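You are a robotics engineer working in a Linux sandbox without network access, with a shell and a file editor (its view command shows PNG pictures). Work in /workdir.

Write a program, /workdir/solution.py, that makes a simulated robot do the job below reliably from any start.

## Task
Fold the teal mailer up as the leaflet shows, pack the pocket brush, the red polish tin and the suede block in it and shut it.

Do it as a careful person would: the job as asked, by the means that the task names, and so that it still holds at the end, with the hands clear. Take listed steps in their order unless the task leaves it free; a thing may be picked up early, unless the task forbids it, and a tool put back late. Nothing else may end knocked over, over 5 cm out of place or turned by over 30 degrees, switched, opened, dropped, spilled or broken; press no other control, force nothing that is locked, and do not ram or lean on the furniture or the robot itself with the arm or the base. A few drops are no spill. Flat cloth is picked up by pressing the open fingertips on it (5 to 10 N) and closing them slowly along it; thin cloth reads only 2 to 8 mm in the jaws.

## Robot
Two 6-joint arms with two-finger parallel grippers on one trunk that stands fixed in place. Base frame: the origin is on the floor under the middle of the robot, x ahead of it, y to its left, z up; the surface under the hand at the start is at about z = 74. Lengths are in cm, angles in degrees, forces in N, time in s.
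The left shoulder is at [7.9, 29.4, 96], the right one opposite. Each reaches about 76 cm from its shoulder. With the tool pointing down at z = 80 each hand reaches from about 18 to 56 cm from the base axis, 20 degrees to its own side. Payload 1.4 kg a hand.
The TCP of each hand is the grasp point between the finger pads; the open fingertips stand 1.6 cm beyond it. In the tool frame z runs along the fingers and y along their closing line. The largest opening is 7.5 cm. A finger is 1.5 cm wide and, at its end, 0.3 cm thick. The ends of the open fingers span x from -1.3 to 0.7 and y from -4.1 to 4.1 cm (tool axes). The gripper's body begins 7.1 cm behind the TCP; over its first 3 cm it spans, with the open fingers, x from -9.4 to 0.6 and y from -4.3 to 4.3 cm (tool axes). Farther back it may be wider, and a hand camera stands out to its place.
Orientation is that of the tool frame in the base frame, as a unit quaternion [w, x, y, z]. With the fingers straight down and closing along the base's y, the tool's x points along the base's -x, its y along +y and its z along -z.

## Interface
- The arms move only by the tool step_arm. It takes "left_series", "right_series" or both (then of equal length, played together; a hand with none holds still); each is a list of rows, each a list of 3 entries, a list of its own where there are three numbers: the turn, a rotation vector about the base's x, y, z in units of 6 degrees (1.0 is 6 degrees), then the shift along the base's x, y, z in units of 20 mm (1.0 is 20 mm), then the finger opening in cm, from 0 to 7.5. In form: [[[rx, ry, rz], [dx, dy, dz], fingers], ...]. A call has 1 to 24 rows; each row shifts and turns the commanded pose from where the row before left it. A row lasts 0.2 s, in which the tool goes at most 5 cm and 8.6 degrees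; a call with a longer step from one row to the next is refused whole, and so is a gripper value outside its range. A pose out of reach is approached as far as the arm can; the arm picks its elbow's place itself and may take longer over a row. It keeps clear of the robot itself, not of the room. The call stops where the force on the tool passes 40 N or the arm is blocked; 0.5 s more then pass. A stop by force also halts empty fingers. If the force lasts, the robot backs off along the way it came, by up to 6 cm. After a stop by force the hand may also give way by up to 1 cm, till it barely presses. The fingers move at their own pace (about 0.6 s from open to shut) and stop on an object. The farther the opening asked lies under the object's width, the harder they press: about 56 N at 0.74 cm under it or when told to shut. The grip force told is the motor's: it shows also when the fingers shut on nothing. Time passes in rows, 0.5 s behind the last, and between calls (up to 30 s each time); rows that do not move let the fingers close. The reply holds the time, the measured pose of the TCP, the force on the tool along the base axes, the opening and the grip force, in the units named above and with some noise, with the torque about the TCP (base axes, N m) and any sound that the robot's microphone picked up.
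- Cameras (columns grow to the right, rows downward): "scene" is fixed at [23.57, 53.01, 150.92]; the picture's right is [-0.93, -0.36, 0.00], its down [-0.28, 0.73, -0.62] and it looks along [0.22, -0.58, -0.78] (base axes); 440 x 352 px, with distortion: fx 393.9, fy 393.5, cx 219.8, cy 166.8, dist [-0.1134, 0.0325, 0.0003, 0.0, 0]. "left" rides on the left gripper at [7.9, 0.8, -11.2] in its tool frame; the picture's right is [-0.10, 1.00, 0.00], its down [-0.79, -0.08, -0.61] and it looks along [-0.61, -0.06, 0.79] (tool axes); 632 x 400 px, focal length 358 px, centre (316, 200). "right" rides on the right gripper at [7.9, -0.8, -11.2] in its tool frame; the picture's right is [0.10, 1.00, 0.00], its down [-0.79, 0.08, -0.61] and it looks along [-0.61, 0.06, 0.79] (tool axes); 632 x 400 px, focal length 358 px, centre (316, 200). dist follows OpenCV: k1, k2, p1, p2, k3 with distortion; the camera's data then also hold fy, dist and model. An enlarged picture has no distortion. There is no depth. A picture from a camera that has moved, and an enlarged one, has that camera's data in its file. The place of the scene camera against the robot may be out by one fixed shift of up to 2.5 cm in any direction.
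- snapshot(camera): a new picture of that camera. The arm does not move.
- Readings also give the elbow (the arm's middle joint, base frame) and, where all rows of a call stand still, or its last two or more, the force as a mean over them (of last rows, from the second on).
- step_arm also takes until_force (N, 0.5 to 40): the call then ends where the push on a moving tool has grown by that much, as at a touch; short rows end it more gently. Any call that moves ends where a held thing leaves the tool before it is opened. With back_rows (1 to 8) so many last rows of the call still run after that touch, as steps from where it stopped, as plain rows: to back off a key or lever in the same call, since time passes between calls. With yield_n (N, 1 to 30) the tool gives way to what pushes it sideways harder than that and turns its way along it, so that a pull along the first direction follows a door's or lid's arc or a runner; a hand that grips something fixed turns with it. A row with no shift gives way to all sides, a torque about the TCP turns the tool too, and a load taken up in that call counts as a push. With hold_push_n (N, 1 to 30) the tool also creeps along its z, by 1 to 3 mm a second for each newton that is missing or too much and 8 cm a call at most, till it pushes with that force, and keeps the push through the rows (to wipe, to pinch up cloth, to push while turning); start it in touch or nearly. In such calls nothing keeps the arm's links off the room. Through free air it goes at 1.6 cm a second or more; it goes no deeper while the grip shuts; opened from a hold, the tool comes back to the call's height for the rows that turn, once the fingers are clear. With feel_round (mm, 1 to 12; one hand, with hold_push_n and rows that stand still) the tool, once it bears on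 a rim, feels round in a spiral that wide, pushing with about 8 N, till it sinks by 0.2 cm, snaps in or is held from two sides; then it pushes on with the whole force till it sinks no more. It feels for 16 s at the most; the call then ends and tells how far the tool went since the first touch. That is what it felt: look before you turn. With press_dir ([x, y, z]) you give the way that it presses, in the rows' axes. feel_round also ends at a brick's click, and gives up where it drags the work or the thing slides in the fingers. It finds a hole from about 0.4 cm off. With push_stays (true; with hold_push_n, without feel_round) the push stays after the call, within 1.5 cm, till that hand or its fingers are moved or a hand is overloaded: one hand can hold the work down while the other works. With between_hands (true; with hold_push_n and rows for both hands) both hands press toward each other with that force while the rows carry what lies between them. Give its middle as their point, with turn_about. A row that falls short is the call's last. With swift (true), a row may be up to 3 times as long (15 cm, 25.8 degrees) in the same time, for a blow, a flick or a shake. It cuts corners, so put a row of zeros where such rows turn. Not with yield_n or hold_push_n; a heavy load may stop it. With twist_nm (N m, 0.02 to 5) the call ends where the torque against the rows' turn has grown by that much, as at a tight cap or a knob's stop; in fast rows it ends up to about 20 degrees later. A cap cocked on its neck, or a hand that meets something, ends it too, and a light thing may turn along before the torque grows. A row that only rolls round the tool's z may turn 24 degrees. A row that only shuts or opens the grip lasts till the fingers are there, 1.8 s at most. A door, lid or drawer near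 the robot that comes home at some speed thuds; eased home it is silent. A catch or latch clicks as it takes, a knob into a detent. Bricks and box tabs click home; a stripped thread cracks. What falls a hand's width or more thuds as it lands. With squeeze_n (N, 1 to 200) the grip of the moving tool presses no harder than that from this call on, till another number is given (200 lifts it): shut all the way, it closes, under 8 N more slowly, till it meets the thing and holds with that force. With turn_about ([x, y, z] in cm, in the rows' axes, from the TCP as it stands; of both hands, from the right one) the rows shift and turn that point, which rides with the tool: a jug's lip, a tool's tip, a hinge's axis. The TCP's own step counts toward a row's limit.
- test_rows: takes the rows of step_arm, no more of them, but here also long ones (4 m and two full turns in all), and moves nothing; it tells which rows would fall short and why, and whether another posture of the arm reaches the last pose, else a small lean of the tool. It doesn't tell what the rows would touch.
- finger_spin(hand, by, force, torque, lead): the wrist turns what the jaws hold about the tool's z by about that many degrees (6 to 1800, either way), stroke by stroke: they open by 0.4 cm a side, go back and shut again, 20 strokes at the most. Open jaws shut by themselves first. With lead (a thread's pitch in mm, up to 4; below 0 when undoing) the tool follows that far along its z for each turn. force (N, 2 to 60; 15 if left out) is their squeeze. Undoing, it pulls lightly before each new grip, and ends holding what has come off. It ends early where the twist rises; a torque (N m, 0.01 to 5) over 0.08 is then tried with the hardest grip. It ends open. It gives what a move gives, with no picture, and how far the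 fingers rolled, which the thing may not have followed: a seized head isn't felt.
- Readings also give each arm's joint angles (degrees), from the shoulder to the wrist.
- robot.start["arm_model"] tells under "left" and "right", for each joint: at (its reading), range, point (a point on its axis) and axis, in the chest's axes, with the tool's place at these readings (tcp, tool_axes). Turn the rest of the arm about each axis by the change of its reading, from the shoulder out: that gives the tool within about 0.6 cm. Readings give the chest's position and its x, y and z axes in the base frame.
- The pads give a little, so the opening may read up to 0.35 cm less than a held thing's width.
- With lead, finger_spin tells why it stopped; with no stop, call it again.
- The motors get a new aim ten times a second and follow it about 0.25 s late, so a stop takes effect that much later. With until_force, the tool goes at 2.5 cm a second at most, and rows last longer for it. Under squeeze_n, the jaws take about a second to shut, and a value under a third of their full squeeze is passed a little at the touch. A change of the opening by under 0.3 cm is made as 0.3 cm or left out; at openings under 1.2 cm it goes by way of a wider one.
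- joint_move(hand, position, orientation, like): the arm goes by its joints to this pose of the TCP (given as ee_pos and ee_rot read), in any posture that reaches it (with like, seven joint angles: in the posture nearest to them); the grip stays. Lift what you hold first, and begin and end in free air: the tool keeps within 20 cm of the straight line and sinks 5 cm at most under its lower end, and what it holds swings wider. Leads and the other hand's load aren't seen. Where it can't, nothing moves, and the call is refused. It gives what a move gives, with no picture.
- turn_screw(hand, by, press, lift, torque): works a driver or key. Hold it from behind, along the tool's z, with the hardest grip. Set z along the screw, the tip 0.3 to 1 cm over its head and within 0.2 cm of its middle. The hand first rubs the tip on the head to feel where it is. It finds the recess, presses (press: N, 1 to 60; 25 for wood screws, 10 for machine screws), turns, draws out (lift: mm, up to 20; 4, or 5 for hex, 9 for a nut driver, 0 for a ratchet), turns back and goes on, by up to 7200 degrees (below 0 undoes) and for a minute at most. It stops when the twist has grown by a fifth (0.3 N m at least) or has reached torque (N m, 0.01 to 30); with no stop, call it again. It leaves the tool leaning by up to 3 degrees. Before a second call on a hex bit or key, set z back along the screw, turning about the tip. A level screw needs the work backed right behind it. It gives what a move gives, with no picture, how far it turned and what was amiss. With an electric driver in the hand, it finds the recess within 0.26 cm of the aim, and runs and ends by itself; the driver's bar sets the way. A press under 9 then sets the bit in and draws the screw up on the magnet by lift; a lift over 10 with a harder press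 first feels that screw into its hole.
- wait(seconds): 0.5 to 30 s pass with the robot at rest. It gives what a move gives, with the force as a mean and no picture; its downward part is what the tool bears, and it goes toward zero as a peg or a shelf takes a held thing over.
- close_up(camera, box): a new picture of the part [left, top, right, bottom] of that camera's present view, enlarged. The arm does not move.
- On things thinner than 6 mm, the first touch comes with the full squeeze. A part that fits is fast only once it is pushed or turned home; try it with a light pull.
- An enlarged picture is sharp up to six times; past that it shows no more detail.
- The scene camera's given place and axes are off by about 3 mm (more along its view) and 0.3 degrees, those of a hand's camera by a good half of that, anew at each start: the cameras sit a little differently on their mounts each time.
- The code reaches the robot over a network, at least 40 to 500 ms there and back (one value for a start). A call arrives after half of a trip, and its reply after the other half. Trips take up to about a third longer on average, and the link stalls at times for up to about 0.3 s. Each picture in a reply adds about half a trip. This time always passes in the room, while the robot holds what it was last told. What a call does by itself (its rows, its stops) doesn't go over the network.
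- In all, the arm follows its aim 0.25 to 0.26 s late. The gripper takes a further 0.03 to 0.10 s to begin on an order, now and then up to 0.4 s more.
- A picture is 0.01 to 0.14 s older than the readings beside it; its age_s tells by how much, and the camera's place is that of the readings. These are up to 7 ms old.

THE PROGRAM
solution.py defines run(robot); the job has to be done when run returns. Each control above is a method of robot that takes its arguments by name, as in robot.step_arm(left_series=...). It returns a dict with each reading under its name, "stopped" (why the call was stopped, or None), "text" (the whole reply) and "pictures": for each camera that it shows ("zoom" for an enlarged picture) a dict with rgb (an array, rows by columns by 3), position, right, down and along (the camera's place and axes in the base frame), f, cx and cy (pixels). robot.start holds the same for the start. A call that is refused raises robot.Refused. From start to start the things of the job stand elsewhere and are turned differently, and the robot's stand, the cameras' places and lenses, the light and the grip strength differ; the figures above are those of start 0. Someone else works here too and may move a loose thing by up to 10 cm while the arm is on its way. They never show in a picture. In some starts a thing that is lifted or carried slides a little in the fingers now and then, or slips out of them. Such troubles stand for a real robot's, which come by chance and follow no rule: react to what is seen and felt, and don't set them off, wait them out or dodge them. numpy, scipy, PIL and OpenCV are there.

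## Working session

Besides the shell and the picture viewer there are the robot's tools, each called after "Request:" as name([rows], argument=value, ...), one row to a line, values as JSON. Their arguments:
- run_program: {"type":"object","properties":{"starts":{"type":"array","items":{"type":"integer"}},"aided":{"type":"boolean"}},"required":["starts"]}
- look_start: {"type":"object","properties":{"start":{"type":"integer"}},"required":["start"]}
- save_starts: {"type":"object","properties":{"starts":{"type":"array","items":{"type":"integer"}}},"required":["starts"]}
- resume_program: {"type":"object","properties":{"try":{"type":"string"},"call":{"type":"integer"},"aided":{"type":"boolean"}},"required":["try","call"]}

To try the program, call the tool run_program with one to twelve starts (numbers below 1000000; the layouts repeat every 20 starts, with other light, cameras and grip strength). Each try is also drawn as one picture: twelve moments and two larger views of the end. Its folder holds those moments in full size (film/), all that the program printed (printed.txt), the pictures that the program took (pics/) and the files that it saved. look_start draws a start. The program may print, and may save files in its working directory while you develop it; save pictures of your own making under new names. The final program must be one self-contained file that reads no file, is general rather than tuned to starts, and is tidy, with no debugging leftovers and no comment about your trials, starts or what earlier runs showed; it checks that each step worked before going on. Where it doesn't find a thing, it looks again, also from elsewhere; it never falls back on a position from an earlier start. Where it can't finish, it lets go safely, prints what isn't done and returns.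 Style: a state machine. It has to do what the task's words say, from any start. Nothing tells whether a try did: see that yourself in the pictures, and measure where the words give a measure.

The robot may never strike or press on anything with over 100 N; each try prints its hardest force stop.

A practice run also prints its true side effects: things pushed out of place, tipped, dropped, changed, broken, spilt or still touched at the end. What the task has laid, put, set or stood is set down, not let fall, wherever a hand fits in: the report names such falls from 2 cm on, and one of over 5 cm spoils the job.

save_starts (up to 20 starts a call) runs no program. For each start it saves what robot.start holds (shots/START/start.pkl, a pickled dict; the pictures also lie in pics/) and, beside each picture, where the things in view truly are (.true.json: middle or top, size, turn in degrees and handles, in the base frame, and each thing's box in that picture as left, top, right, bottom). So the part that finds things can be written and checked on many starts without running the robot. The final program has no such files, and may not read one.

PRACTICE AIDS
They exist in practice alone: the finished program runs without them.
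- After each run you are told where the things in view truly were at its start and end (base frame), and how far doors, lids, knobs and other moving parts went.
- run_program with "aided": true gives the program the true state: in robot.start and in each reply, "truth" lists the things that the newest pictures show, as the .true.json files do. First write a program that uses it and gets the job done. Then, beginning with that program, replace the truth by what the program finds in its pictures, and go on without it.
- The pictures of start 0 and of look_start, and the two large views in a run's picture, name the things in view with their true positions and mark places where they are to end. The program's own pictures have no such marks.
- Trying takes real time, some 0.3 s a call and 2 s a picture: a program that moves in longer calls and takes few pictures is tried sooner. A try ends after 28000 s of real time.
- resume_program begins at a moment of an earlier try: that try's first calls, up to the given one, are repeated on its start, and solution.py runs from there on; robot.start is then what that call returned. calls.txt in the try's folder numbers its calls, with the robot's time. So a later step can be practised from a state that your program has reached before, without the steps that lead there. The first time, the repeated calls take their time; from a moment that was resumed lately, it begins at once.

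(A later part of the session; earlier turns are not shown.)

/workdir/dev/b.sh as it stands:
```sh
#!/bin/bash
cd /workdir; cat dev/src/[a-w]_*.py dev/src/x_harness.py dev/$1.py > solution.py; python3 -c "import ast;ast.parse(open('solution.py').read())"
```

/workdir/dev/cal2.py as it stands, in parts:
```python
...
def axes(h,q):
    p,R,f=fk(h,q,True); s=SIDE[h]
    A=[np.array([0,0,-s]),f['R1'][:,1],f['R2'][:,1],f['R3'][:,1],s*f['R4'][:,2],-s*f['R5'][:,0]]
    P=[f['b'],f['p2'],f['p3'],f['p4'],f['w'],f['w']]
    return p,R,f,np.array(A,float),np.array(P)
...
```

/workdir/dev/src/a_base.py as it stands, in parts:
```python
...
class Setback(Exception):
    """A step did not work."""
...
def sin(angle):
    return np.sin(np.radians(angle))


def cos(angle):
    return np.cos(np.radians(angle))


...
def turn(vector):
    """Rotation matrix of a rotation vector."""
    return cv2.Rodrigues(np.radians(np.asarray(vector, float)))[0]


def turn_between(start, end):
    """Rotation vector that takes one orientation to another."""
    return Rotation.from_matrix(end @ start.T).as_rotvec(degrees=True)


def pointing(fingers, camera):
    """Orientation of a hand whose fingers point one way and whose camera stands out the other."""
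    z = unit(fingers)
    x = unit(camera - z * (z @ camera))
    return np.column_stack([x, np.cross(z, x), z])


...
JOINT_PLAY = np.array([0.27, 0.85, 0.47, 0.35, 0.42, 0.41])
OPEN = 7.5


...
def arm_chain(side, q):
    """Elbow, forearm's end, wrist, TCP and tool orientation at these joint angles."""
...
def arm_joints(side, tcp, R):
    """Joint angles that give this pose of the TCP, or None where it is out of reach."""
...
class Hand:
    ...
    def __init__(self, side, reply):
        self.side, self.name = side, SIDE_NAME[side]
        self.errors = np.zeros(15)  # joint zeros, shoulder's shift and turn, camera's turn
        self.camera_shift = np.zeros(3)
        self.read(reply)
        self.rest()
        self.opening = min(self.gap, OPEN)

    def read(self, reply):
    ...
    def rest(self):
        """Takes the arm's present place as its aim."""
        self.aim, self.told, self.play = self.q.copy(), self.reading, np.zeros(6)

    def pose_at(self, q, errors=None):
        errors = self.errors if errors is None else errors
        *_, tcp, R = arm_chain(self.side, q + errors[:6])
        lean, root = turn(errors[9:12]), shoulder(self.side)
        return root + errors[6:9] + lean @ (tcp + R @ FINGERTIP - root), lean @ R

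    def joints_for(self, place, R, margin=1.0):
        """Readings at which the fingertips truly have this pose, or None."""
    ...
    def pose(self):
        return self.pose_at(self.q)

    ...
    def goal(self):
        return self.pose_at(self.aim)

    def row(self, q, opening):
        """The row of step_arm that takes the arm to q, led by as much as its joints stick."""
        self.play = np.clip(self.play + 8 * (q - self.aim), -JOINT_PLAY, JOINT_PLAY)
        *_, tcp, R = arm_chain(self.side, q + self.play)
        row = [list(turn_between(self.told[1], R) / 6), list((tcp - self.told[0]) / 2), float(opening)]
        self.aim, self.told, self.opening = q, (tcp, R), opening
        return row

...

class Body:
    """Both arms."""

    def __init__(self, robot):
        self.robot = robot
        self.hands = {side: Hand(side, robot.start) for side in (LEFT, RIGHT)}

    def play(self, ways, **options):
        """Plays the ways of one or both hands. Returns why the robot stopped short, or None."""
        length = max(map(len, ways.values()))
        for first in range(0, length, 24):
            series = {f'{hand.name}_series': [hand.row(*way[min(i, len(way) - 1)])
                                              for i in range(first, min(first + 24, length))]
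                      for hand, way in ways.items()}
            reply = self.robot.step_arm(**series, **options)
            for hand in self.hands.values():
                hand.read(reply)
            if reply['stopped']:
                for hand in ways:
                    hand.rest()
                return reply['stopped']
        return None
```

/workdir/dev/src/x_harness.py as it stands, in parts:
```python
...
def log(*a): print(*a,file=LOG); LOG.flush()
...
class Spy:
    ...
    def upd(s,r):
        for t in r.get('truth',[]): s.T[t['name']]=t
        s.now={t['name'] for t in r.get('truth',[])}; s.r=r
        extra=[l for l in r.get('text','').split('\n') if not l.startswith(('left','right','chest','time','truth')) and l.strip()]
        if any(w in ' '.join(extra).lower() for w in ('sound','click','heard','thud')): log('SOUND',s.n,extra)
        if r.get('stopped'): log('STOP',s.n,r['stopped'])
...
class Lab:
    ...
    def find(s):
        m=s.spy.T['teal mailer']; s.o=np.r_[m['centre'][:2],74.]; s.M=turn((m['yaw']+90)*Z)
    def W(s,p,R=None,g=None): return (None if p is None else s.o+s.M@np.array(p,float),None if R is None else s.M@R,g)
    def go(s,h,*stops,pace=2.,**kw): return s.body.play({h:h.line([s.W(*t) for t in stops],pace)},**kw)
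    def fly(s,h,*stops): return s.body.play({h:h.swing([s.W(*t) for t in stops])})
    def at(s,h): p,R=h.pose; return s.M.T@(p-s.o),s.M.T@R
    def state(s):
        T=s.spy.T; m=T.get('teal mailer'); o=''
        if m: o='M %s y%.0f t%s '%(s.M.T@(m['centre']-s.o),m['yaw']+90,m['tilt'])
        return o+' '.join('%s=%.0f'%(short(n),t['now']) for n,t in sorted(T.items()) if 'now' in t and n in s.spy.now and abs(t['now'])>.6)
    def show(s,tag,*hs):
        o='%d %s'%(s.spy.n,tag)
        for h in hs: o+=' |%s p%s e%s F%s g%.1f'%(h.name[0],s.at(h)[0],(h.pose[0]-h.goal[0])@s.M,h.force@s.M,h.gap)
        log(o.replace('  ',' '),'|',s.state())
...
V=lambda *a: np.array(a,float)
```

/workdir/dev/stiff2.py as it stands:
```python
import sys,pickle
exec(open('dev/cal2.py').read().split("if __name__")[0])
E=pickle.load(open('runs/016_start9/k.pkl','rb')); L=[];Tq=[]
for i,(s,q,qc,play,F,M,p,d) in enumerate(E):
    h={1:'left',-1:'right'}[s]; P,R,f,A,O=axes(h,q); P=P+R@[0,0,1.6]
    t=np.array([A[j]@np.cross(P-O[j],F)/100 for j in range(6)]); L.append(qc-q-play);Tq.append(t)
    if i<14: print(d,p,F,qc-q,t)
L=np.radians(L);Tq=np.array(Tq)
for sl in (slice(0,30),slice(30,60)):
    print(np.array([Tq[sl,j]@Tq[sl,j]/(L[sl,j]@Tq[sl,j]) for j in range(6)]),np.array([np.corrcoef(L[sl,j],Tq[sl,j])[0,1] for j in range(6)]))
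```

Request:
run_program(starts=[9], aided=true)

```text
start 9: the program ran to its end; ended at 123 s after 78 calls; force stops 3, the hardest at 41 N; side effects: none; picture: runs/016_start9/film.png
truly, at the start (base frame, cm): teal mailer middle [41.1, -4.5, 74.1], turned -112.0 degrees; pocket brush middle [53.4, 19.4, 75.0], turned -10.0 degrees; teal mailer inside top [41.5, -4.6, 74.2], turned -112.0 degrees; red polish tin middle [65.1, -39.6, 74.9], turned 12.0 degrees; suede block middle [43.8, -28.6, 74.9], turned 52.0 degrees; teal mailer front wall middle [34.3, -1.7, 74.1], turned to 0.0 degrees (shut 90.0, open 0.0); teal mailer right inner wall middle [34.9, -19.5, 74.1], turned to -0.0 degrees (shut 90.0, open 0.0); teal mailer left front ear middle [38.2, 7.5, 74.1], turned to -0.0 degrees (shut 90.0, open 0.0); teal mailer right wall top middle [36.0, -17.0, 74.1], turned to -0.0 degrees (shut 90.0, open 0.0); teal mailer right outer wall middle [37.0, -14.4, 74.1], turned to -0.0 degrees (shut 90.0, open 0.0); teal mailer right front ear middle [30.6, -10.9, 74.1], turned to -0.0 degrees (shut 90.0, open 0.0); teal mailer right back ear middle [44.1, -16.4, 74.1], turned to 0.0 degrees (shut 90.0, open 0.0); teal mailer left outer wall middle [45.2, 5.4, 74.1], turned to -0.0 degrees (shut 90.0, open 0.0); teal mailer left wall top middle [46.3, 8.0, 74.1], turned to -0.0 degrees (shut 90.0, open 0.0); teal mailer right lid wing middle [51.4, -18.6, 74.1], turned to 0.0 degrees (shut 90.0, open 0.0); teal mailer left inner wall middle [47.3, 10.6, 74.1], turned to -0.0 degrees (shut 90.0, open 0.0)
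truly, at the end (base frame, cm): teal mailer middle [41.1, -4.5, 74.1], turned -112.0 degrees; pocket brush middle [53.4, 19.4, 75.0], turned -10.0 degrees; teal mailer inside top [41.5, -4.6, 74.2], turned -112.0 degrees; red polish tin middle [65.1, -39.6, 74.9], turned 12.0 degrees; suede block middle [43.8, -28.6, 74.9], turned 52.0 degrees; teal mailer right lid wing middle [51.4, -18.6, 74.1], turned to 0.0 degrees (shut 90.0, open 0.0); teal mailer right back ear middle [44.1, -16.4, 74.1], turned to 0.0 degrees (shut 90.0, open 0.0); teal mailer right inner wall middle [34.9, -19.5, 74.1], turned to -0.0 degrees (shut 90.0, open 0.0); teal mailer right wall top middle [36.0, -17.0, 74.1], turned to -0.0 degrees (shut 90.0, open 0.0); teal mailer left inner wall middle [47.3, 10.6, 74.1], turned to -0.0 degrees (shut 90.0, open 0.0); teal mailer tuck flap middle [61.3, -12.8, 74.1], turned to -0.0 degrees (shut 90.0, open 0.0); teal mailer right outer wall middle [37.0, -14.4, 74.1], turned to -0.0 degrees (shut 90.0, open 0.0); teal mailer lid middle [54.8, -10.1, 74.1], turned to -0.0 degrees (shut 90.0, open 0.0); teal mailer left wall top middle [46.3, 8.0, 74.1], turned to -0.0 degrees (shut 90.0, open 0.0); teal mailer back wall middle [48.0, -7.3, 74.1], turned to -0.0 degrees (shut 90.0, open 0.0); teal mailer left front ear middle [38.2, 7.5, 74.1], turned to -0.0 degrees (shut 90.0, open 0.0)
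truly, parts that move: teal mailer front wall turns from 90 (shut) to 0 (open) degrees: 0 at the start, 0 to 0 on the way, 0 at the end; teal mailer right inner wall turns from 90 (shut) to 0 (open) degrees: -0 at the start, -0 to -0 on the way, -0 at the end; teal mailer left front ear turns from 90 (shut) to 0 (open) degrees: -0 at the start, -0 to -0 on the way, -0 at the end; teal mailer right wall top turns from 90 (shut) to 0 (open) degrees: -0 at the start, -0 to -0 on the way, -0 at the end; teal mailer right outer wall turns from 90 (shut) to 0 (open) degrees: -0 at the start, -0 to -0 on the way, -0 at the end; teal mailer right front ear turns from 90 (shut) to 0 (open) degrees: -0 at the start, -0 to -0 on the way, -0 at the end; teal mailer right back ear turns from 90 (shut) to 0 (open) degrees: 0 at the start, 0 to 0 on the way, 0 at the end; teal mailer left outer wall turns from 90 (shut) to 0 (open) degrees: -0 at the start, -0 to -0 on the way, -0 at the end
```

```bash
cd /workdir; R=$(ls -d runs/* | tail -1); cat $R/log.txt; sed -i "s#runs/015_start9#$R#" dev/stiff2.py; python3 dev/stiff2.py
```

```text
STOP 35 stopped in row 2 (left hand): the force on the tool passed its limit at 41 N (the readings are from after the stop); the commanded pose is now the measured one
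STOP 69 stopped in row 2 (right hand): the force on the tool passed its limit at 40 N (the readings are from after the stop); the commanded pose is now the measured one
STOP 70 stopped in row 3 (right hand): the force on the tool passed its limit at 40 N (the readings are from after the stop); the commanded pose is now the measured one
[ 0.33 -0.55 -0.77] [-0.09 -0.04  0.25] [-4.9  1.  12.7] [ 0.67  2.37  0.11 -3.41 -1.65  0.51] [-0.48 -1.83  0.88  1.99  0.34 -0.03]
[-1.16  0.75 -2.16] [-0.48  0.25  0.22] [ 4.6 -2.8 26.2] [-0.59  4.42  2.91 -6.76  1.31 -0.96] [ 0.9  -6.57 -4.12  0.71 -0.94  0.26]
[ 0.26  0.55 -1.57] [-0.13  0.1   0.26] [-3.5  0.4 18.6] [ 0.08  3.67  0.58 -5.1   0.54  0.13] [-0.27 -3.43 -0.21  2.1   0.09  0.05]
[ 1.04  0.76 -0.7 ] [0.02 0.23 0.29] [-7.1 -3.1  5.2] [-0.25  1.04 -0.92 -3.01  0.47 -0.53] [ 0.37  0.49  2.93  2.28 -0.27  0.13]
[ 0.86 -1.12 -1.87] [-0.01 -0.03  0.26] [-0.1  4.1 22.8] [ 0.92  3.98  1.56 -6.61 -3.27  0.69] [-0.98 -5.25 -2.35  1.43  0.78 -0.15]
[-0.78  0.87 -1.57] [-0.05  0.35  0.3 ] [ 4.7 -2.  18. ] [-0.73  2.51  1.59 -4.02  1.33 -0.92] [ 0.73 -4.92 -3.61  0.01 -0.73  0.18]
[-0.48 -0.19 -0.75] [ 0.09 -0.14  0.27] [0.7 3.  2.6] [ 0.33  0.86  0.41 -1.46  0.12  0.52] [-0.68 -0.88 -0.87 -0.19  0.49 -0.12]
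[-0.9   0.41 -1.74] [-0.01  0.11  0.29] [ 1.4 -3.3 23.2] [-0.7   4.18  2.22 -4.67  0.68 -1.02] [ 0.86 -5.32 -2.55  1.2  -0.82  0.24]
[ 0.28 -0.28 -2.3 ] [ 0.08 -0.11  0.27] [-3.4 -0.5 24.6] [ 0.38  4.81  1.21 -6.63 -0.77  0.37] [-0.05 -4.77 -0.73  2.52 -0.06  0.09]
[ 1.15  0.45 -1.74] [0.08 0.03 0.28] [-4.4 -2.9 20.2] [-0.48  3.5   0.8  -6.84 -0.03 -0.91] [ 0.47 -3.47  0.45  2.76 -0.45  0.19]
[ 0.45 -0.27 -0.92] [0.17 0.04 0.61] [-1.7  5.1  8.6] [ 0.96  2.33  0.81 -4.52 -0.33  0.32] [-1.89 -2.93 -1.45  0.33 -0.05  0.04]
[ 0.53  0.06 -1.2 ] [0.15 0.08 0.57] [-4.7 -1.2 10.6] [ 0.48  2.95 -0.1  -3.39  0.48 -0.95] [ 0.07 -2.39  0.5   1.7  -0.85  0.3 ]
[-0.03  0.93 -2.19] [0.11 0.17 0.53] [-4.7 -1.2 13.5] [ 0.11  3.53  0.36 -5.09  2.92 -2.59] [ 0.06 -3.3   0.16  1.9  -1.19  0.4 ]
[-0.34  0.17 -1.21] [0.14 0.05 0.62] [1.  7.2 6.7] [ 0.85  0.73  1.69 -3.22  1.88 -1.16] [-2.41 -3.04 -2.56 -0.57  0.12 -0.05]
[-101.57  -84.86 -130.76  -26.28  -23.71  -18.56] [-0.9  -0.81 -0.82 -0.61 -0.75 -0.48]
[-116.66  -91.94 -170.87  -43.42  -22.32  -41.03] [-0.81 -0.62 -0.73 -0.6  -0.83 -0.68]
```

```bash
cd /workdir; cat > dev/stiff3.py <<'EOF'
import sys,pickle
exec(open('dev/cal2.py').read().split("if __name__")[0])
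E=pickle.load(open('runs/016_start9/k.pkl','rb'))
PL=np.array([0.27,0.85,0.47,0.35,0.42,0.41])
for sd in (1,-1):
    S=[]
    for s,q,qc,play,F,M,p,d in E:
        if s!=sd: continue
        h={1:'left',-1:'right'}[s]; P,R,f,A,O=axes(h,q); P=P+R@[0,0,1.6]
        S.append((np.array([np.cross(A[j],P-O[j])/100 for j in range(6)]),qc-q,F,M,np.array([A[j]@(np.cross(P-R@[0,0,1.6]-O[j],F)/100+M) for j in range(6)])))
    def res(x):
        K=np.exp(x); out=[]
        for J,dq,F,M,_ in S:
            A=np.vstack([np.degrees(J/K[:,None])/PL[:,None]/.7,np.eye(3)/3]); b=np.r_[dq/PL/.7,-F/3]
            out.append(b-A@np.linalg.lstsq(A,b,rcond=None)[0])
        return np.ravel(out)
    r=least_squares(res,np.log([80,80,80,20,20,20.]),loss='soft_l1'); print(np.exp(r.x),res(r.x).reshape(-1,9).std(0))
    L=np.radians([s[1] for s in S]); T=np.array([s[4] for s in S])
    print(np.array([T[:,j]@L[:,j]/(L[:,j]@L[:,j]) for j in range(6)]),np.array([np.corrcoef(L[:,j],T[:,j])[0,1] for j in range(6)]))
EOF
python3 dev/stiff3.py
```

```text
[61.13 82.17 68.11 14.44 18.58  8.91] [1.09 1.41 1.89 0.65 1.28 1.3  0.86 0.63 0.82]
[-71.93 -73.25 -80.79 -14.2  -11.01  -7.96] [-0.95 -0.86 -0.93 -0.62 -0.75 -0.75]
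[69.12 63.36 12.09 18.79 14.95 10.83] [1.34 1.09 0.47 1.11 1.03 1.13 1.29 0.68 0.87]
[-77.29 -70.23 -92.74 -10.63 -13.58 -14.32] [-0.88 -0.73 -0.91 -0.57 -0.8  -0.82]
```

```bash
cd /workdir; python3 - <<'EOF'
s=open('dev/src/a_base.py').read()
s=s.replace("OPEN = 7.5\n","JOINT_STIFFNESS = np.radians([80, 80, 80, 12, 11, 10]) * 100  # N cm a degree\nOPEN = 7.5\nNO_PUSH = np.zeros(3)\n")
s=s.replace('''        self.aim, self.told, self.play = self.q.copy(), self.reading, np.zeros(6)
''','''        self.aim, self.told, self.play, self.push = self.q.copy(), self.reading, np.zeros(6), NO_PUSH
''')
a=s.index("    def row(self, q, opening):"); b=s.index("class Body:")
s=s[:a]+'''    def levers(self, q, finger=0.0):
        """How far a fingertip moves for a radian of each joint; finger is its place on the closing line."""
        def tip(angles):
            place, R = self.pose_at(angles)
            return place + finger * R[:, 1]
        return np.array([tip(q + 0.01 * step) - tip(q) for step in np.eye(6)]) / np.radians(0.01)

    @property
    def felt(self):
        """The force that the fingertip exerts, from how far the joints lag behind what they were told."""
        told = arm_joints(self.side, *self.told)
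        lag = (self.aim if told is None else told) - self.q
        levers = self.levers(self.q, self.finger) / (JOINT_STIFFNESS * JOINT_PLAY)[:, None]
        return np.linalg.lstsq(levers, lag / JOINT_PLAY, rcond=None)[0]

    def row(self, q, opening, push):
        """The row of step_arm that takes the arm to q, led by as much as its joints stick and give."""
        self.play = np.clip(self.play + 8 * (q - self.aim), -JOINT_PLAY, JOINT_PLAY)
        give = self.levers(q, self.finger) @ push / JOINT_STIFFNESS if push.any() else 0
        *_, tcp, R = arm_chain(self.side, q + self.play + give)
        row = [list(turn_between(self.told[1], R) / 6), list((tcp - self.told[0]) / 2), float(opening)]
        self.aim, self.told, self.opening, self.push = q, (tcp, R), opening, push
        return row

    def line(self, stops, pace, swivel=6.0):
        """(joints, opening, push) for each row of a straight way through the stops."""
        (place, R), opening, push, way = self.goal, self.opening, self.push, []
        for stop in stops:
            end, end_R, opening, end_push = (old if new is None else new
                                             for old, new in zip((place, R, opening, push), stop))
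            twist = turn_between(R, end_R)
            count = max(np.linalg.norm(end - place) / pace, np.linalg.norm(twist) / swivel)
            count = max(1, int(np.ceil(max(count, np.linalg.norm(end_push - push) / 3) - 0.05)))
            for part in np.arange(1, count + 1) / count:
                q = self.joints_for(place + (end - place) * part, turn(twist * part) @ R)
                if q is None:
                    raise Setback(f'the {self.name} hand does not reach {np.round(end)}')
                way.append((q, opening, push + (end_push - push) * part))
            place, R, push = end, end_R, end_push
        return way

    def swing(self, stops):
        """Like line, but by the joints: for long ways through free air."""
        q, opening, way = self.aim, self.opening, []
        for place, R, end_opening, _ in stops:
            end = self.joints_for(place, R)
            if end is None:
                raise Setback(f'the {self.name} hand does not reach {np.round(place)}')
            opening = opening if end_opening is None else end_opening
            poses = [self.pose_at(q + (end - q) * part) for part in np.linspace(0, 1, 9)]
            count = 8 * max(max(np.linalg.norm(b[0] - a[0]) / 3.2, np.linalg.norm(turn_between(a[1], b[1])) / 6.4)
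                            for a, b in zip(poses, poses[1:]))
            count = max(1, int(np.ceil(count)))
            way += [(q + (end - q) * part, opening, NO_PUSH) for part in np.arange(1, count + 1) / count]
            q = end
        return way

    def stay(self, rows, opening=None):
        return [(self.aim, self.opening if opening is None else opening, self.push)] * rows


'''+s[b:]
s=s.replace("        self.camera_shift = np.zeros(3)\n","        self.camera_shift = np.zeros(3)\n        self.finger = 0.0  # where on the closing line pushes act\n")
open('dev/src/a_base.py','w').write(s)
s=open('dev/src/x_harness.py').read()
s=s.replace("def W(s,p,R=None,g=None): return (None if p is None else s.o+s.M@np.array(p,float),None if R is None else s.M@R,g)","def W(s,p,R=None,g=None,F=None): return (None if p is None else s.o+s.M@np.array(p,float),None if R is None else s.M@R,g,None if F is None else s.M@np.array(F,float))")
s=s.replace("(h.name[0],s.at(h)[0],(h.pose[0]-h.goal[0])@s.M,h.force@s.M,h.gap)","(h.name[0],s.tip(h),(h.pose[0]-h.goal[0])@s.M,h.felt@s.M,h.gap)")
s=s.replace("    def state(s):","    def tip(s,h): p,R=s.at(h); return p+h.finger*R[:,1]\n    def state(s):")
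open('dev/src/x_harness.py','w').write(s)
EOF
cat > dev/x2.py <<'EOF'
def run(robot):
    A=Lab(robot,9); L,R=A.L,A.R
    RH=pointing(V(0,.35,-1),V(0,-1,0))
    A.fly(R,([7,2,10],RH,0)); A.go(R,([7,2,.4],)); A.go(R,([7,2,.3],None,None,[0,0,-22]),pace=1); A.show('hold',R)
    g=7.5
    for tilt in (15,25,33,40,47,55):
      for push,pace in ((7,.2),(12,.2),(12,.6)):
        A.find()
        T=pointing(V(sin(tilt),0,-cos(tilt)),V(0,1,0))
        up=T[:,1]*np.sign(T[0,1]); off=up*(g/2+.25); L.finger=-np.sign(T[0,1])*(g/2+.25)
        try:
            A.go(L,(V(-10.7,2.4,2)+off,T,g),(V(-10.7,2.4,.3)+off,),pace=1.5)
            A.go(L,(V(-10.7,2.4,-.1)+off,T,g,[0,0,-3]),pace=.2);  o=A.tip(L)
            A.go(L,(V(-10.1,2.4,o[2])+off,T,g,[3,0,-2]),(None,None,None,[push,0,-1]),pace=.2); p=A.tip(L); F=L.felt@A.M
            A.go(L,(V(-10.1,2.4,o[2]+1)+off,None,None,[push,0,1]),pace=pace); q=A.tip(L)
            log(tilt,push,pace,o,'push',p,F,'lift',q,L.felt@A.M,A.state())
            A.go(L,(V(-12,2.4,1.5)+off,None,None,[0,0,0]),pace=1.5)
            if A.spy.T['teal mailer front wall']['now']>1.5:
                A.go(L,(V(-12,2.4,5)+off,),(V(-9.3,2.4,5)+off,),(V(-9.3,2.4,0)+off,None,None,[0,0,-5]),(V(-9.3,2.4,2)+off,None,None,[0,0,0])); A.show('flat')
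        except Setback as e: log(e)
EOF
dev/b.sh x2
```

```text
(no output)
```

Request:
run_program(starts=[9], aided=true)

```text
start 9: the program ran to its end; ended at 181 s after 98 calls; force stops 0; side effects: care box back is still touched; picture: runs/017_start9/film.png
truly, at the start (base frame, cm): teal mailer middle [41.1, -4.5, 74.1], turned -112.0 degrees; pocket brush middle [53.4, 19.4, 75.0], turned -10.0 degrees; teal mailer inside top [41.5, -4.6, 74.2], turned -112.0 degrees; red polish tin middle [65.1, -39.6, 74.9], turned 12.0 degrees; suede block middle [43.8, -28.6, 74.9], turned 52.0 degrees; teal mailer front wall middle [34.3, -1.7, 74.1], turned to 0.0 degrees (shut 90.0, open 0.0); teal mailer right inner wall middle [34.9, -19.5, 74.1], turned to -0.0 degrees (shut 90.0, open 0.0); teal mailer left front ear middle [38.2, 7.5, 74.1], turned to -0.0 degrees (shut 90.0, open 0.0); teal mailer right wall top middle [36.0, -17.0, 74.1], turned to -0.0 degrees (shut 90.0, open 0.0); teal mailer right outer wall middle [37.0, -14.4, 74.1], turned to -0.0 degrees (shut 90.0, open 0.0); teal mailer right front ear middle [30.6, -10.9, 74.1], turned to -0.0 degrees (shut 90.0, open 0.0); teal mailer right back ear middle [44.1, -16.4, 74.1], turned to 0.0 degrees (shut 90.0, open 0.0); teal mailer left outer wall middle [45.2, 5.4, 74.1], turned to -0.0 degrees (shut 90.0, open 0.0); teal mailer left wall top middle [46.3, 8.0, 74.1], turned to -0.0 degrees (shut 90.0, open 0.0); teal mailer right lid wing middle [51.4, -18.6, 74.1], turned to 0.0 degrees (shut 90.0, open 0.0); teal mailer left inner wall middle [47.3, 10.6, 74.1], turned to -0.0 degrees (shut 90.0, open 0.0)
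truly, at the end (base frame, cm): teal mailer middle [41.1, -4.5, 74.1], turned -112.0 degrees; pocket brush middle [53.4, 19.4, 75.0], turned -10.0 degrees; teal mailer inside top [41.5, -4.6, 74.2], turned -112.0 degrees; red polish tin middle [65.1, -39.6, 74.9], turned 12.0 degrees; suede block middle [43.8, -28.6, 74.9], turned 52.0 degrees; teal mailer back wall middle [48.0, -7.3, 74.1], turned to -0.0 degrees (shut 90.0, open 0.0); teal mailer lid middle [54.8, -10.1, 74.1], turned to 0.0 degrees (shut 90.0, open 0.0); teal mailer left back ear middle [51.6, 1.9, 74.1], turned to 0.0 degrees (shut 90.0, open 0.0); teal mailer left lid wing middle [58.4, -1.7, 74.1], turned to 0.0 degrees (shut 90.0, open 0.0); teal mailer right back ear middle [44.1, -16.4, 74.1], turned to 0.0 degrees (shut 90.0, open 0.0); teal mailer left outer wall middle [45.2, 5.4, 74.1], turned to 0.0 degrees (shut 90.0, open 0.0); teal mailer right lid wing middle [51.4, -18.6, 74.1], turned to 0.0 degrees (shut 90.0, open 0.0); teal mailer right outer wall middle [37.0, -14.4, 74.1], turned to 0.0 degrees (shut 90.0, open 0.0); teal mailer left wall top middle [46.3, 8.0, 74.1], turned to -0.0 degrees (shut 90.0, open 0.0); teal mailer front wall middle [34.3, -1.6, 74.1], turned to -0.0 degrees (shut 90.0, open 0.0); teal mailer tuck flap middle [61.3, -12.8, 74.1], turned to -0.0 degrees (shut 90.0, open 0.0)
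truly, parts that move: teal mailer front wall turns from 90 (shut) to 0 (open) degrees: 0 at the start, 0 to 0 on the way, -0 at the end; teal mailer right inner wall turns from 90 (shut) to 0 (open) degrees: -0 at the start, -0 to -0 on the way, -0 at the end; teal mailer left front ear turns from 90 (shut) to 0 (open) degrees: -0 at the start, -0 to -0 on the way, -0 at the end; teal mailer right wall top turns from 90 (shut) to 0 (open) degrees: -0 at the start, -0 to -0 on the way, -0 at the end; teal mailer right outer wall turns from 90 (shut) to 0 (open) degrees: -0 at the start, -0 to -0 on the way, 0 at the end; teal mailer right front ear turns from 90 (shut) to 0 (open) degrees: -0 at the start, -0 to -0 on the way, -0 at the end; teal mailer right back ear turns from 90 (shut) to 0 (open) degrees: 0 at the start, 0 to 0 on the way, 0 at the end; teal mailer left outer wall turns from 90 (shut) to 0 (open) degrees: -0 at the start, -0 to -0 on the way, 0 at the end
```

```bash
cd /workdir; cat $(ls -d runs/* | tail -1)/log.txt
```

```text
3 hold |r p[ 6.4 1.8 -0.2] e[-0.6 -0.2 -0.5] F[ -0.2  0.1 -22.6] g0.0 | M [0.  0.  0.1] y-22 t0 
15 7 0.2 [-15.   -0.5  10.3] push [-12.   -0.9  16.6] [ 17.3   5.7 -22.2] lift [-11.1  -1.1  18.3] [ 17.9   5.4 -25.2] M [0.  0.  0.1] y-22 t0 
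15 12 0.2 [-17.3   0.1   3.5] push [-15.1  -0.7   6.8] [22.7  8.8  1.5] lift [-15.1  -0.7   6.9] [22.4  9.8  8.2] M [0.  0.  0.1] y-22 t0 
15 12 0.6 [-23.6   0.8  -0.4] push [-22.    0.7  -0.5] [33.3  9.9  6. ] lift [-21.    0.6  -0.5] [33.3 10.1 14.6] M [0.  0.  0.1] y-22 t0 
25 7 0.2 [-22.1   1.4  -1.4] push [-21.4   1.   -1.1] [ 24.7   8.7 -34.9] lift [-21.4  -0.1  -0.2] [ 25.9  10.8 -28.7] M [0.  0.  0.1] y-22 t0 
25 12 0.2 [-22.6   0.4  -0.8] push [-17.5  -0.7  -0.2] [ 27.    8.9 -39.6] lift [-16.1  -1.2   2.9] [ 28.8   8.  -39.1] M [0.  0.  0.1] y-22 t0 
25 12 0.6 [-23.6   0.6  -0.6] push [-17.2  -1.1   0.2] [ 27.3   8.7 -38.6] lift [-16.6  -1.4   3. ] [ 29.    8.2 -36.9] M [0.  0.  0.1] y-22 t0 
33 7 0.2 [-23.4   0.3  -1. ] push [-19.4  -1.1   0.2] [ 29.5   7.  -45.1] lift [-18.4  -1.5   3. ] [ 31.7   5.9 -46.3] M [0.  0.  0.1] y-22 t0 
33 12 0.2 [-23.5   0.1  -0.9] push [-16.1  -1.8   3.1] [ 36.3   3.9 -47.7] lift [-15.1  -2.    5.7] [ 38.4   3.  -46.4] M [0.  0.  0.1] y-22 t0 
33 12 0.6 [-23.6   0.1  -0.9] push [-16.   -1.9   2.8] [ 36.2   3.8 -49.4] lift [-15.1  -2.1   5.7] [ 38.6   2.8 -47.1] M [0.  0.  0.1] y-22 t0 
40 7 0.2 [-23.   -0.3  -0.3] push [-18.7  -1.4   2.6] [ 37.7   3.3 -48.2] lift [-17.2  -2.    5.5] [ 41.    1.5 -49.5] M [0.  0.  0.1] y-22 t0 
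40 12 0.2 [-22.5  -0.2  -0.2] push [-15.5  -2.    5. ] [ 44.1   0.6 -47.5] lift [-14.3  -2.5   8.1] [ 47.8  -1.1 -47.4] M [0.  0.  0.1] y-22 t0 
40 12 0.6 [-22.6  -0.2  -0.1] push [-15.5  -2.3   5.1] [ 44.1   0.4 -47.7] lift [-14.3  -2.7   8.3] [ 47.7  -1.3 -46.9] M [0.  0.  0.1] y-22 t0 
47 7 0.2 [-21.5  -0.9   1.5] push [-17.5  -1.9   7. ] [ 49.8  -2.4 -52.2] lift [-16.5  -2.2   9. ] [ 52.4  -3.3 -51.8] M [0.  0.  0.1] y-22 t0 
47 12 0.2 [-20.8  -0.9   2.2] push [-15.   -2.5  10.2] [ 56.5  -5.  -49.7] lift [-14.1  -2.8  12.3] [ 58.9  -5.7 -48.1] M [0.  0.  0.1] y-22 t0 
47 12 0.6 [-20.5  -1.    2.2] push [-14.6  -2.8  10.6] [ 57.3  -5.7 -50.4] lift [-13.9  -3.   12.7] [ 59.7  -6.3 -48.6] M [0.  0.  0.1] y-22 t0 
55 7 0.2 [-19.6  -1.9   4.3] push [-16.2  -2.5  12.1] [ 66.8  -9.2 -55.1] lift [-15.3  -2.9  14.1] [ 69.   -9.9 -52.5] M [0.  0.  0.1] y-22 t0 
55 12 0.2 [-19.3  -1.5   4.2] push [-14.6  -3.   14.2] [ 71.4 -11.2 -48.6] lift [-13.7  -3.2  16.3] [ 71.8 -11.1 -43. ] M [0.  0.  0.1] y-22 t0 
55 12 0.6 [-19.3  -1.7   4.4] push [-14.4  -3.   14.4] [ 71.5 -11.1 -49.2] lift [-13.6  -3.2  16.5] [ 72.4 -11.1 -44. ] M [0.  0.  0.1] y-22 t0 
```

```bash
cd /workdir; python3 - <<'EOF'
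s=open('dev/src/x_harness.py').read()
s=s.replace("""        if any(w in ' '.join(extra).lower() for w in ('sound','click','heard','thud')): log('SOUND',s.n,extra)""","""        extra=[l for l in extra if not l.startswith(('picture','camera','Picture'))]
        odd=[k for k in r if not k.startswith(('left_','right_','chest','time','truth','text','pictures','stopped','left joints','right joints','arm_model'))]
        if (extra or odd) and 'pictures' in r and not r['pictures']: log('NOTE',s.n,extra,{k:r[k] for k in odd})""")
open('dev/src/x_harness.py','w').write(s)
s=open('dev/x2.py').read()
s=s.replace("(15,25,33,40,47,55)","(15,)").replace("((7,.2),(12,.2),(12,.6))","((7,.2),)").replace("pace=1.5)\n            A.go(L,(V(-10.7,2.4,-.1)","pace=1.5); log(A.spy.r['text'],A.tip(L),L.q,L.aim)\n            A.go(L,(V(-10.7,2.4,-.1)")
open('dev/x2b.py','w').write(s)
EOF
dev/b.sh x2b
```

```text
(no output)
```

Request:
run_program(starts=[9], aided=true)

```text
start 9: the program ran to its end; ended at 25 s after 10 calls; force stops 0; side effects: care box back is still touched; picture: runs/018_start9/film.png
truly, at the start (base frame, cm): teal mailer middle [41.1, -4.5, 74.1], turned -112.0 degrees; pocket brush middle [53.4, 19.4, 75.0], turned -10.0 degrees; teal mailer inside top [41.5, -4.6, 74.2], turned -112.0 degrees; red polish tin middle [65.1, -39.6, 74.9], turned 12.0 degrees; suede block middle [43.8, -28.6, 74.9], turned 52.0 degrees; teal mailer front wall middle [34.3, -1.7, 74.1], turned to 0.0 degrees (shut 90.0, open 0.0); teal mailer right inner wall middle [34.9, -19.5, 74.1], turned to -0.0 degrees (shut 90.0, open 0.0); teal mailer left front ear middle [38.2, 7.5, 74.1], turned to -0.0 degrees (shut 90.0, open 0.0); teal mailer right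 wall top middle [36.0, -17.0, 74.1], turned to -0.0 degrees (shut 90.0, open 0.0); teal mailer right outer wall middle [37.0, -14.4, 74.1], turned to -0.0 degrees (shut 90.0, open 0.0); teal mailer right front ear middle [30.6, -10.9, 74.1], turned to -0.0 degrees (shut 90.0, open 0.0); teal mailer right back ear middle [44.1, -16.4, 74.1], turned to 0.0 degrees (shut 90.0, open 0.0); teal mailer left outer wall middle [45.2, 5.4, 74.1], turned to -0.0 degrees (shut 90.0, open 0.0); teal mailer left wall top middle [46.3, 8.0, 74.1], turned to -0.0 degrees (shut 90.0, open 0.0); teal mailer right lid wing middle [51.4, -18.6, 74.1], turned to 0.0 degrees (shut 90.0, open 0.0); teal mailer left inner wall middle [47.3, 10.6, 74.1], turned to -0.0 degrees (shut 90.0, open 0.0)
truly, at the end (base frame, cm): teal mailer middle [41.1, -4.5, 74.1], turned -112.0 degrees; pocket brush middle [53.4, 19.4, 75.0], turned -10.0 degrees; teal mailer inside top [41.5, -4.6, 74.2], turned -112.0 degrees; red polish tin middle [65.1, -39.6, 74.9], turned 12.0 degrees; suede block middle [43.8, -28.6, 74.9], turned 52.0 degrees; teal mailer back wall middle [48.0, -7.3, 74.1], turned to -0.0 degrees (shut 90.0, open 0.0); teal mailer lid middle [54.8, -10.1, 74.1], turned to 0.0 degrees (shut 90.0, open 0.0); teal mailer left back ear middle [51.6, 1.9, 74.1], turned to 0.0 degrees (shut 90.0, open 0.0); teal mailer left lid wing middle [58.4, -1.7, 74.1], turned to 0.0 degrees (shut 90.0, open 0.0); teal mailer right back ear middle [44.1, -16.4, 74.1], turned to 0.0 degrees (shut 90.0, open 0.0); teal mailer left outer wall middle [45.2, 5.4, 74.1], turned to 0.0 degrees (shut 90.0, open 0.0); teal mailer front wall middle [34.3, -1.7, 74.1], turned to -0.0 degrees (shut 90.0,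 open 0.0); teal mailer left front ear middle [38.2, 7.5, 74.1], turned to -0.0 degrees (shut 90.0, open 0.0); teal mailer right lid wing middle [51.4, -18.6, 74.1], turned to 0.0 degrees (shut 90.0, open 0.0); teal mailer right outer wall middle [37.0, -14.4, 74.1], turned to 0.0 degrees (shut 90.0, open 0.0); teal mailer left wall top middle [46.3, 8.0, 74.1], turned to -0.0 degrees (shut 90.0, open 0.0)
truly, parts that move: teal mailer front wall turns from 90 (shut) to 0 (open) degrees: 0 at the start, 0 to 0 on the way, -0 at the end; teal mailer right inner wall turns from 90 (shut) to 0 (open) degrees: -0 at the start, -0 to -0 on the way, -0 at the end; teal mailer left front ear turns from 90 (shut) to 0 (open) degrees: -0 at the start, -0 to -0 on the way, -0 at the end; teal mailer right wall top turns from 90 (shut) to 0 (open) degrees: -0 at the start, -0 to -0 on the way, -0 at the end; teal mailer right outer wall turns from 90 (shut) to 0 (open) degrees: -0 at the start, -0 to -0 on the way, 0 at the end; teal mailer right front ear turns from 90 (shut) to 0 (open) degrees: -0 at the start, -0 to -0 on the way, -0 at the end; teal mailer right back ear turns from 90 (shut) to 0 (open) degrees: 0 at the start, 0 to 0 on the way, 0 at the end; teal mailer left outer wall turns from 90 (shut) to 0 (open) degrees: -0 at the start, -0 to -0 on the way, 0 at the end
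```

```bash
cd /workdir; cut -c1-400 $(ls -d runs/* | tail -1)/log.txt
```

```text
3 hold |r p[ 6.5 1.8 -0.3] e[-0.5 -0.2 -0.6] F[ -0.2  0.3 -23.1] g0.0 | M [0.  0.  0.1] y-22 t0 
NOTE 4 [] {'left hand out of reach, approached as far as the arm can': 'row 9 (row 9: the arm would meet the other arm; short by 1.0 cm and 6.0 degrees)'}
time: 10.2
left_ee_pos: [30.39, 3.92, 87.34]
left_ee_rot: [0.037, 0.409, 0.912, 0.021]
left_contact_force: [0.7, 0.1, 1.7]
left_wrist_torque: [0.0, 0.04, 0.06]
left_finger_gap: 7.51
left_gripper_force: 0.0
left_joint angles: [48.8, 29.1, 0.0, 92.1, 56.0, 94.0, 0.4]
left_elbow: [15.8, 18.81, 119.09]
left hand out of reach, approached as far as the arm can: row 9 (row 9: the arm would meet the other arm; short by 1.0 cm and 6.0 degrees)
right_ee_pos: [47.53, -4.69, 75.65]
right_ee_rot: [0.163, -0.576, 0.795, 0.096]
right_contact_force: [0.7, 0.5, 22.4]
right_wrist_torque: [-0.16, 0.25, -0.04]
right_finger_gap: 0.0
right_gripper_force: 36.7
right_joint angles: [30.3, 51.3, 0.0, 82.8, 27.9, 77.4, -39.5]
right_elbow: [25.5, -18.61, 112.48]
left joints allow a turn about the tool's z of: [0.0, -120.0]
chest position: [-0.03, -0.01, 96.02]
chest axes: [[1.0, 0.0, 0.0004], [0.0, 1.0, 0.0], [-0.0004, 0.0, 1.0]] [-14.5  -0.6  11.4] [48.7 29.  92.1 56.  93.9  0.3] [ 50.3  41.  102.1  27.4  93.  -58. ]
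NOTE 6 [] {'left hand out of reach, approached as far as the arm can': 'row 1 (row 1: the arm would meet the other arm; short by 0.9 cm and 1.0 degrees)'}
15 7 0.2 [-15.1  -0.5  10.3] push [-11.9  -1.1  16.3] [ 16.6   6.1 -19.3] lift [-11.3  -1.1  18. ] [ 17.2   5.7 -21.8] M [0.  0.  0.1] y-22 t0 
```

```bash
cd /workdir; python3 - <<'EOF'
s=open('dev/src/a_base.py').read()
s=s.replace('''            if reply['stopped']:
                for hand in ways:
                    hand.rest()
                return reply['stopped']
''','''            stopped = reply['stopped'] or next((reply[key] for key in reply if 'out of reach' in key), None)
            if stopped:
                for hand in ways:
                    hand.rest()
                return stopped
''')
open('dev/src/a_base.py','w').write(s)
s=open('dev/x2.py').read()
s=s.replace("RH=pointing(V(0,.35,-1),V(0,-1,0))","RH=pointing(V(-.1,.6,-1),V(1,-1,0))").replace("[7,2,","[9,2,").replace("    g=7.5\n","    g=7.5\n    A.fly(L,([-14,10,12],pointing(V(.5,0,-1),V(0,1,0))))\n").replace("(15,25,33,40,47,55)","(55,47,40,33,25,15)")
open('dev/x2.py','w').write(s)
EOF
dev/b.sh x2
```

```text
(no output)
```

Request:
run_program(starts=[9], aided=true)

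```text
start 9: the program ran to its end; ended at 160 s after 95 calls; force stops 0; side effects: care box back is still touched; picture: runs/019_start9/film.png
truly, at the start (base frame, cm): teal mailer middle [41.1, -4.5, 74.1], turned -112.0 degrees; pocket brush middle [53.4, 19.4, 75.0], turned -10.0 degrees; teal mailer inside top [41.5, -4.6, 74.2], turned -112.0 degrees; red polish tin middle [65.1, -39.6, 74.9], turned 12.0 degrees; suede block middle [43.8, -28.6, 74.9], turned 52.0 degrees; teal mailer front wall middle [34.3, -1.7, 74.1], turned to 0.0 degrees (shut 90.0, open 0.0); teal mailer right inner wall middle [34.9, -19.5, 74.1], turned to -0.0 degrees (shut 90.0, open 0.0); teal mailer left front ear middle [38.2, 7.5, 74.1], turned to -0.0 degrees (shut 90.0, open 0.0); teal mailer right wall top middle [36.0, -17.0, 74.1], turned to -0.0 degrees (shut 90.0, open 0.0); teal mailer right outer wall middle [37.0, -14.4, 74.1], turned to -0.0 degrees (shut 90.0, open 0.0); teal mailer right front ear middle [30.6, -10.9, 74.1], turned to -0.0 degrees (shut 90.0, open 0.0); teal mailer right back ear middle [44.1, -16.4, 74.1], turned to 0.0 degrees (shut 90.0, open 0.0); teal mailer left outer wall middle [45.2, 5.4, 74.1], turned to -0.0 degrees (shut 90.0, open 0.0); teal mailer left wall top middle [46.3, 8.0, 74.1], turned to -0.0 degrees (shut 90.0, open 0.0); teal mailer right lid wing middle [51.4, -18.6, 74.1], turned to 0.0 degrees (shut 90.0, open 0.0); teal mailer left inner wall middle [47.3, 10.6, 74.1], turned to -0.0 degrees (shut 90.0, open 0.0)
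truly, at the end (base frame, cm): teal mailer middle [41.7, -4.5, 74.1], turned -113.0 degrees; pocket brush middle [53.4, 19.4, 75.0], turned -10.0 degrees; teal mailer inside top [42.0, -4.6, 74.2], turned -113.0 degrees; red polish tin middle [65.1, -39.6, 74.9], turned 12.0 degrees; suede block middle [43.8, -28.6, 74.9], turned 52.0 degrees; teal mailer back wall middle [48.5, -7.4, 74.1], turned to 0.0 degrees (shut 90.0, open 0.0); teal mailer front wall middle [34.8, -1.5, 74.1], turned to -0.2 degrees (shut 90.0, open 0.0); teal mailer lid middle [55.2, -10.3, 74.1], turned to 0.1 degrees (shut 90.0, open 0.0); teal mailer left front ear middle [38.9, 7.5, 74.1], turned to 0.8 degrees (shut 90.0, open 0.0); teal mailer left back ear middle [52.3, 1.8, 74.1], turned to 0.2 degrees (shut 90.0, open 0.0); teal mailer left lid wing middle [59.0, -2.0, 74.1], turned to 0.1 degrees (shut 90.0, open 0.0); teal mailer right back ear middle [44.4, -16.5, 74.1], turned to 0.1 degrees (shut 90.0, open 0.0); teal mailer left outer wall middle [45.9, 5.4, 74.1], turned to 0.1 degrees (shut 90.0, open 0.0); teal mailer right lid wing middle [51.7, -18.8, 74.1], turned to 0.1 degrees (shut 90.0, open 0.0); teal mailer right front ear middle [31.0, -10.7, 74.1], turned to 0.9 degrees (shut 90.0, open 0.0); teal mailer tuck flap middle [61.7, -13.1, 74.1], turned to -0.0 degrees (shut 90.0, open 0.0)
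truly, parts that move: teal mailer front wall turns from 90 (shut) to 0 (open) degrees: 0 at the start, -0.7 to 2.5 on the way, -0.2 at the end; teal mailer right inner wall turns from 90 (shut) to 0 (open) degrees: -0 at the start, -0 to -0 on the way, -0 at the end; teal mailer left front ear turns from 90 (shut) to 0 (open) degrees: -0 at the start, -0 to 0.9 on the way, 0.8 at the end; teal mailer right wall top turns from 90 (shut) to 0 (open) degrees: -0 at the start, -0 to -0 on the way, -0 at the end; teal mailer right outer wall turns from 90 (shut) to 0 (open) degrees: -0 at the start, -0 to -0 on the way, 0 at the end; teal mailer right front ear turns from 90 (shut) to 0 (open) degrees: -0 at the start, -0 to 0.9 on the way, 0.9 at the end; teal mailer right back ear turns from 90 (shut) to 0 (open) degrees: 0 at the start, 0 to 0.1 on the way, 0.1 at the end; teal mailer left outer wall turns from 90 (shut) to 0 (open) degrees: -0 at the start, -0 to 0.1 on the way, 0.1 at the end
```

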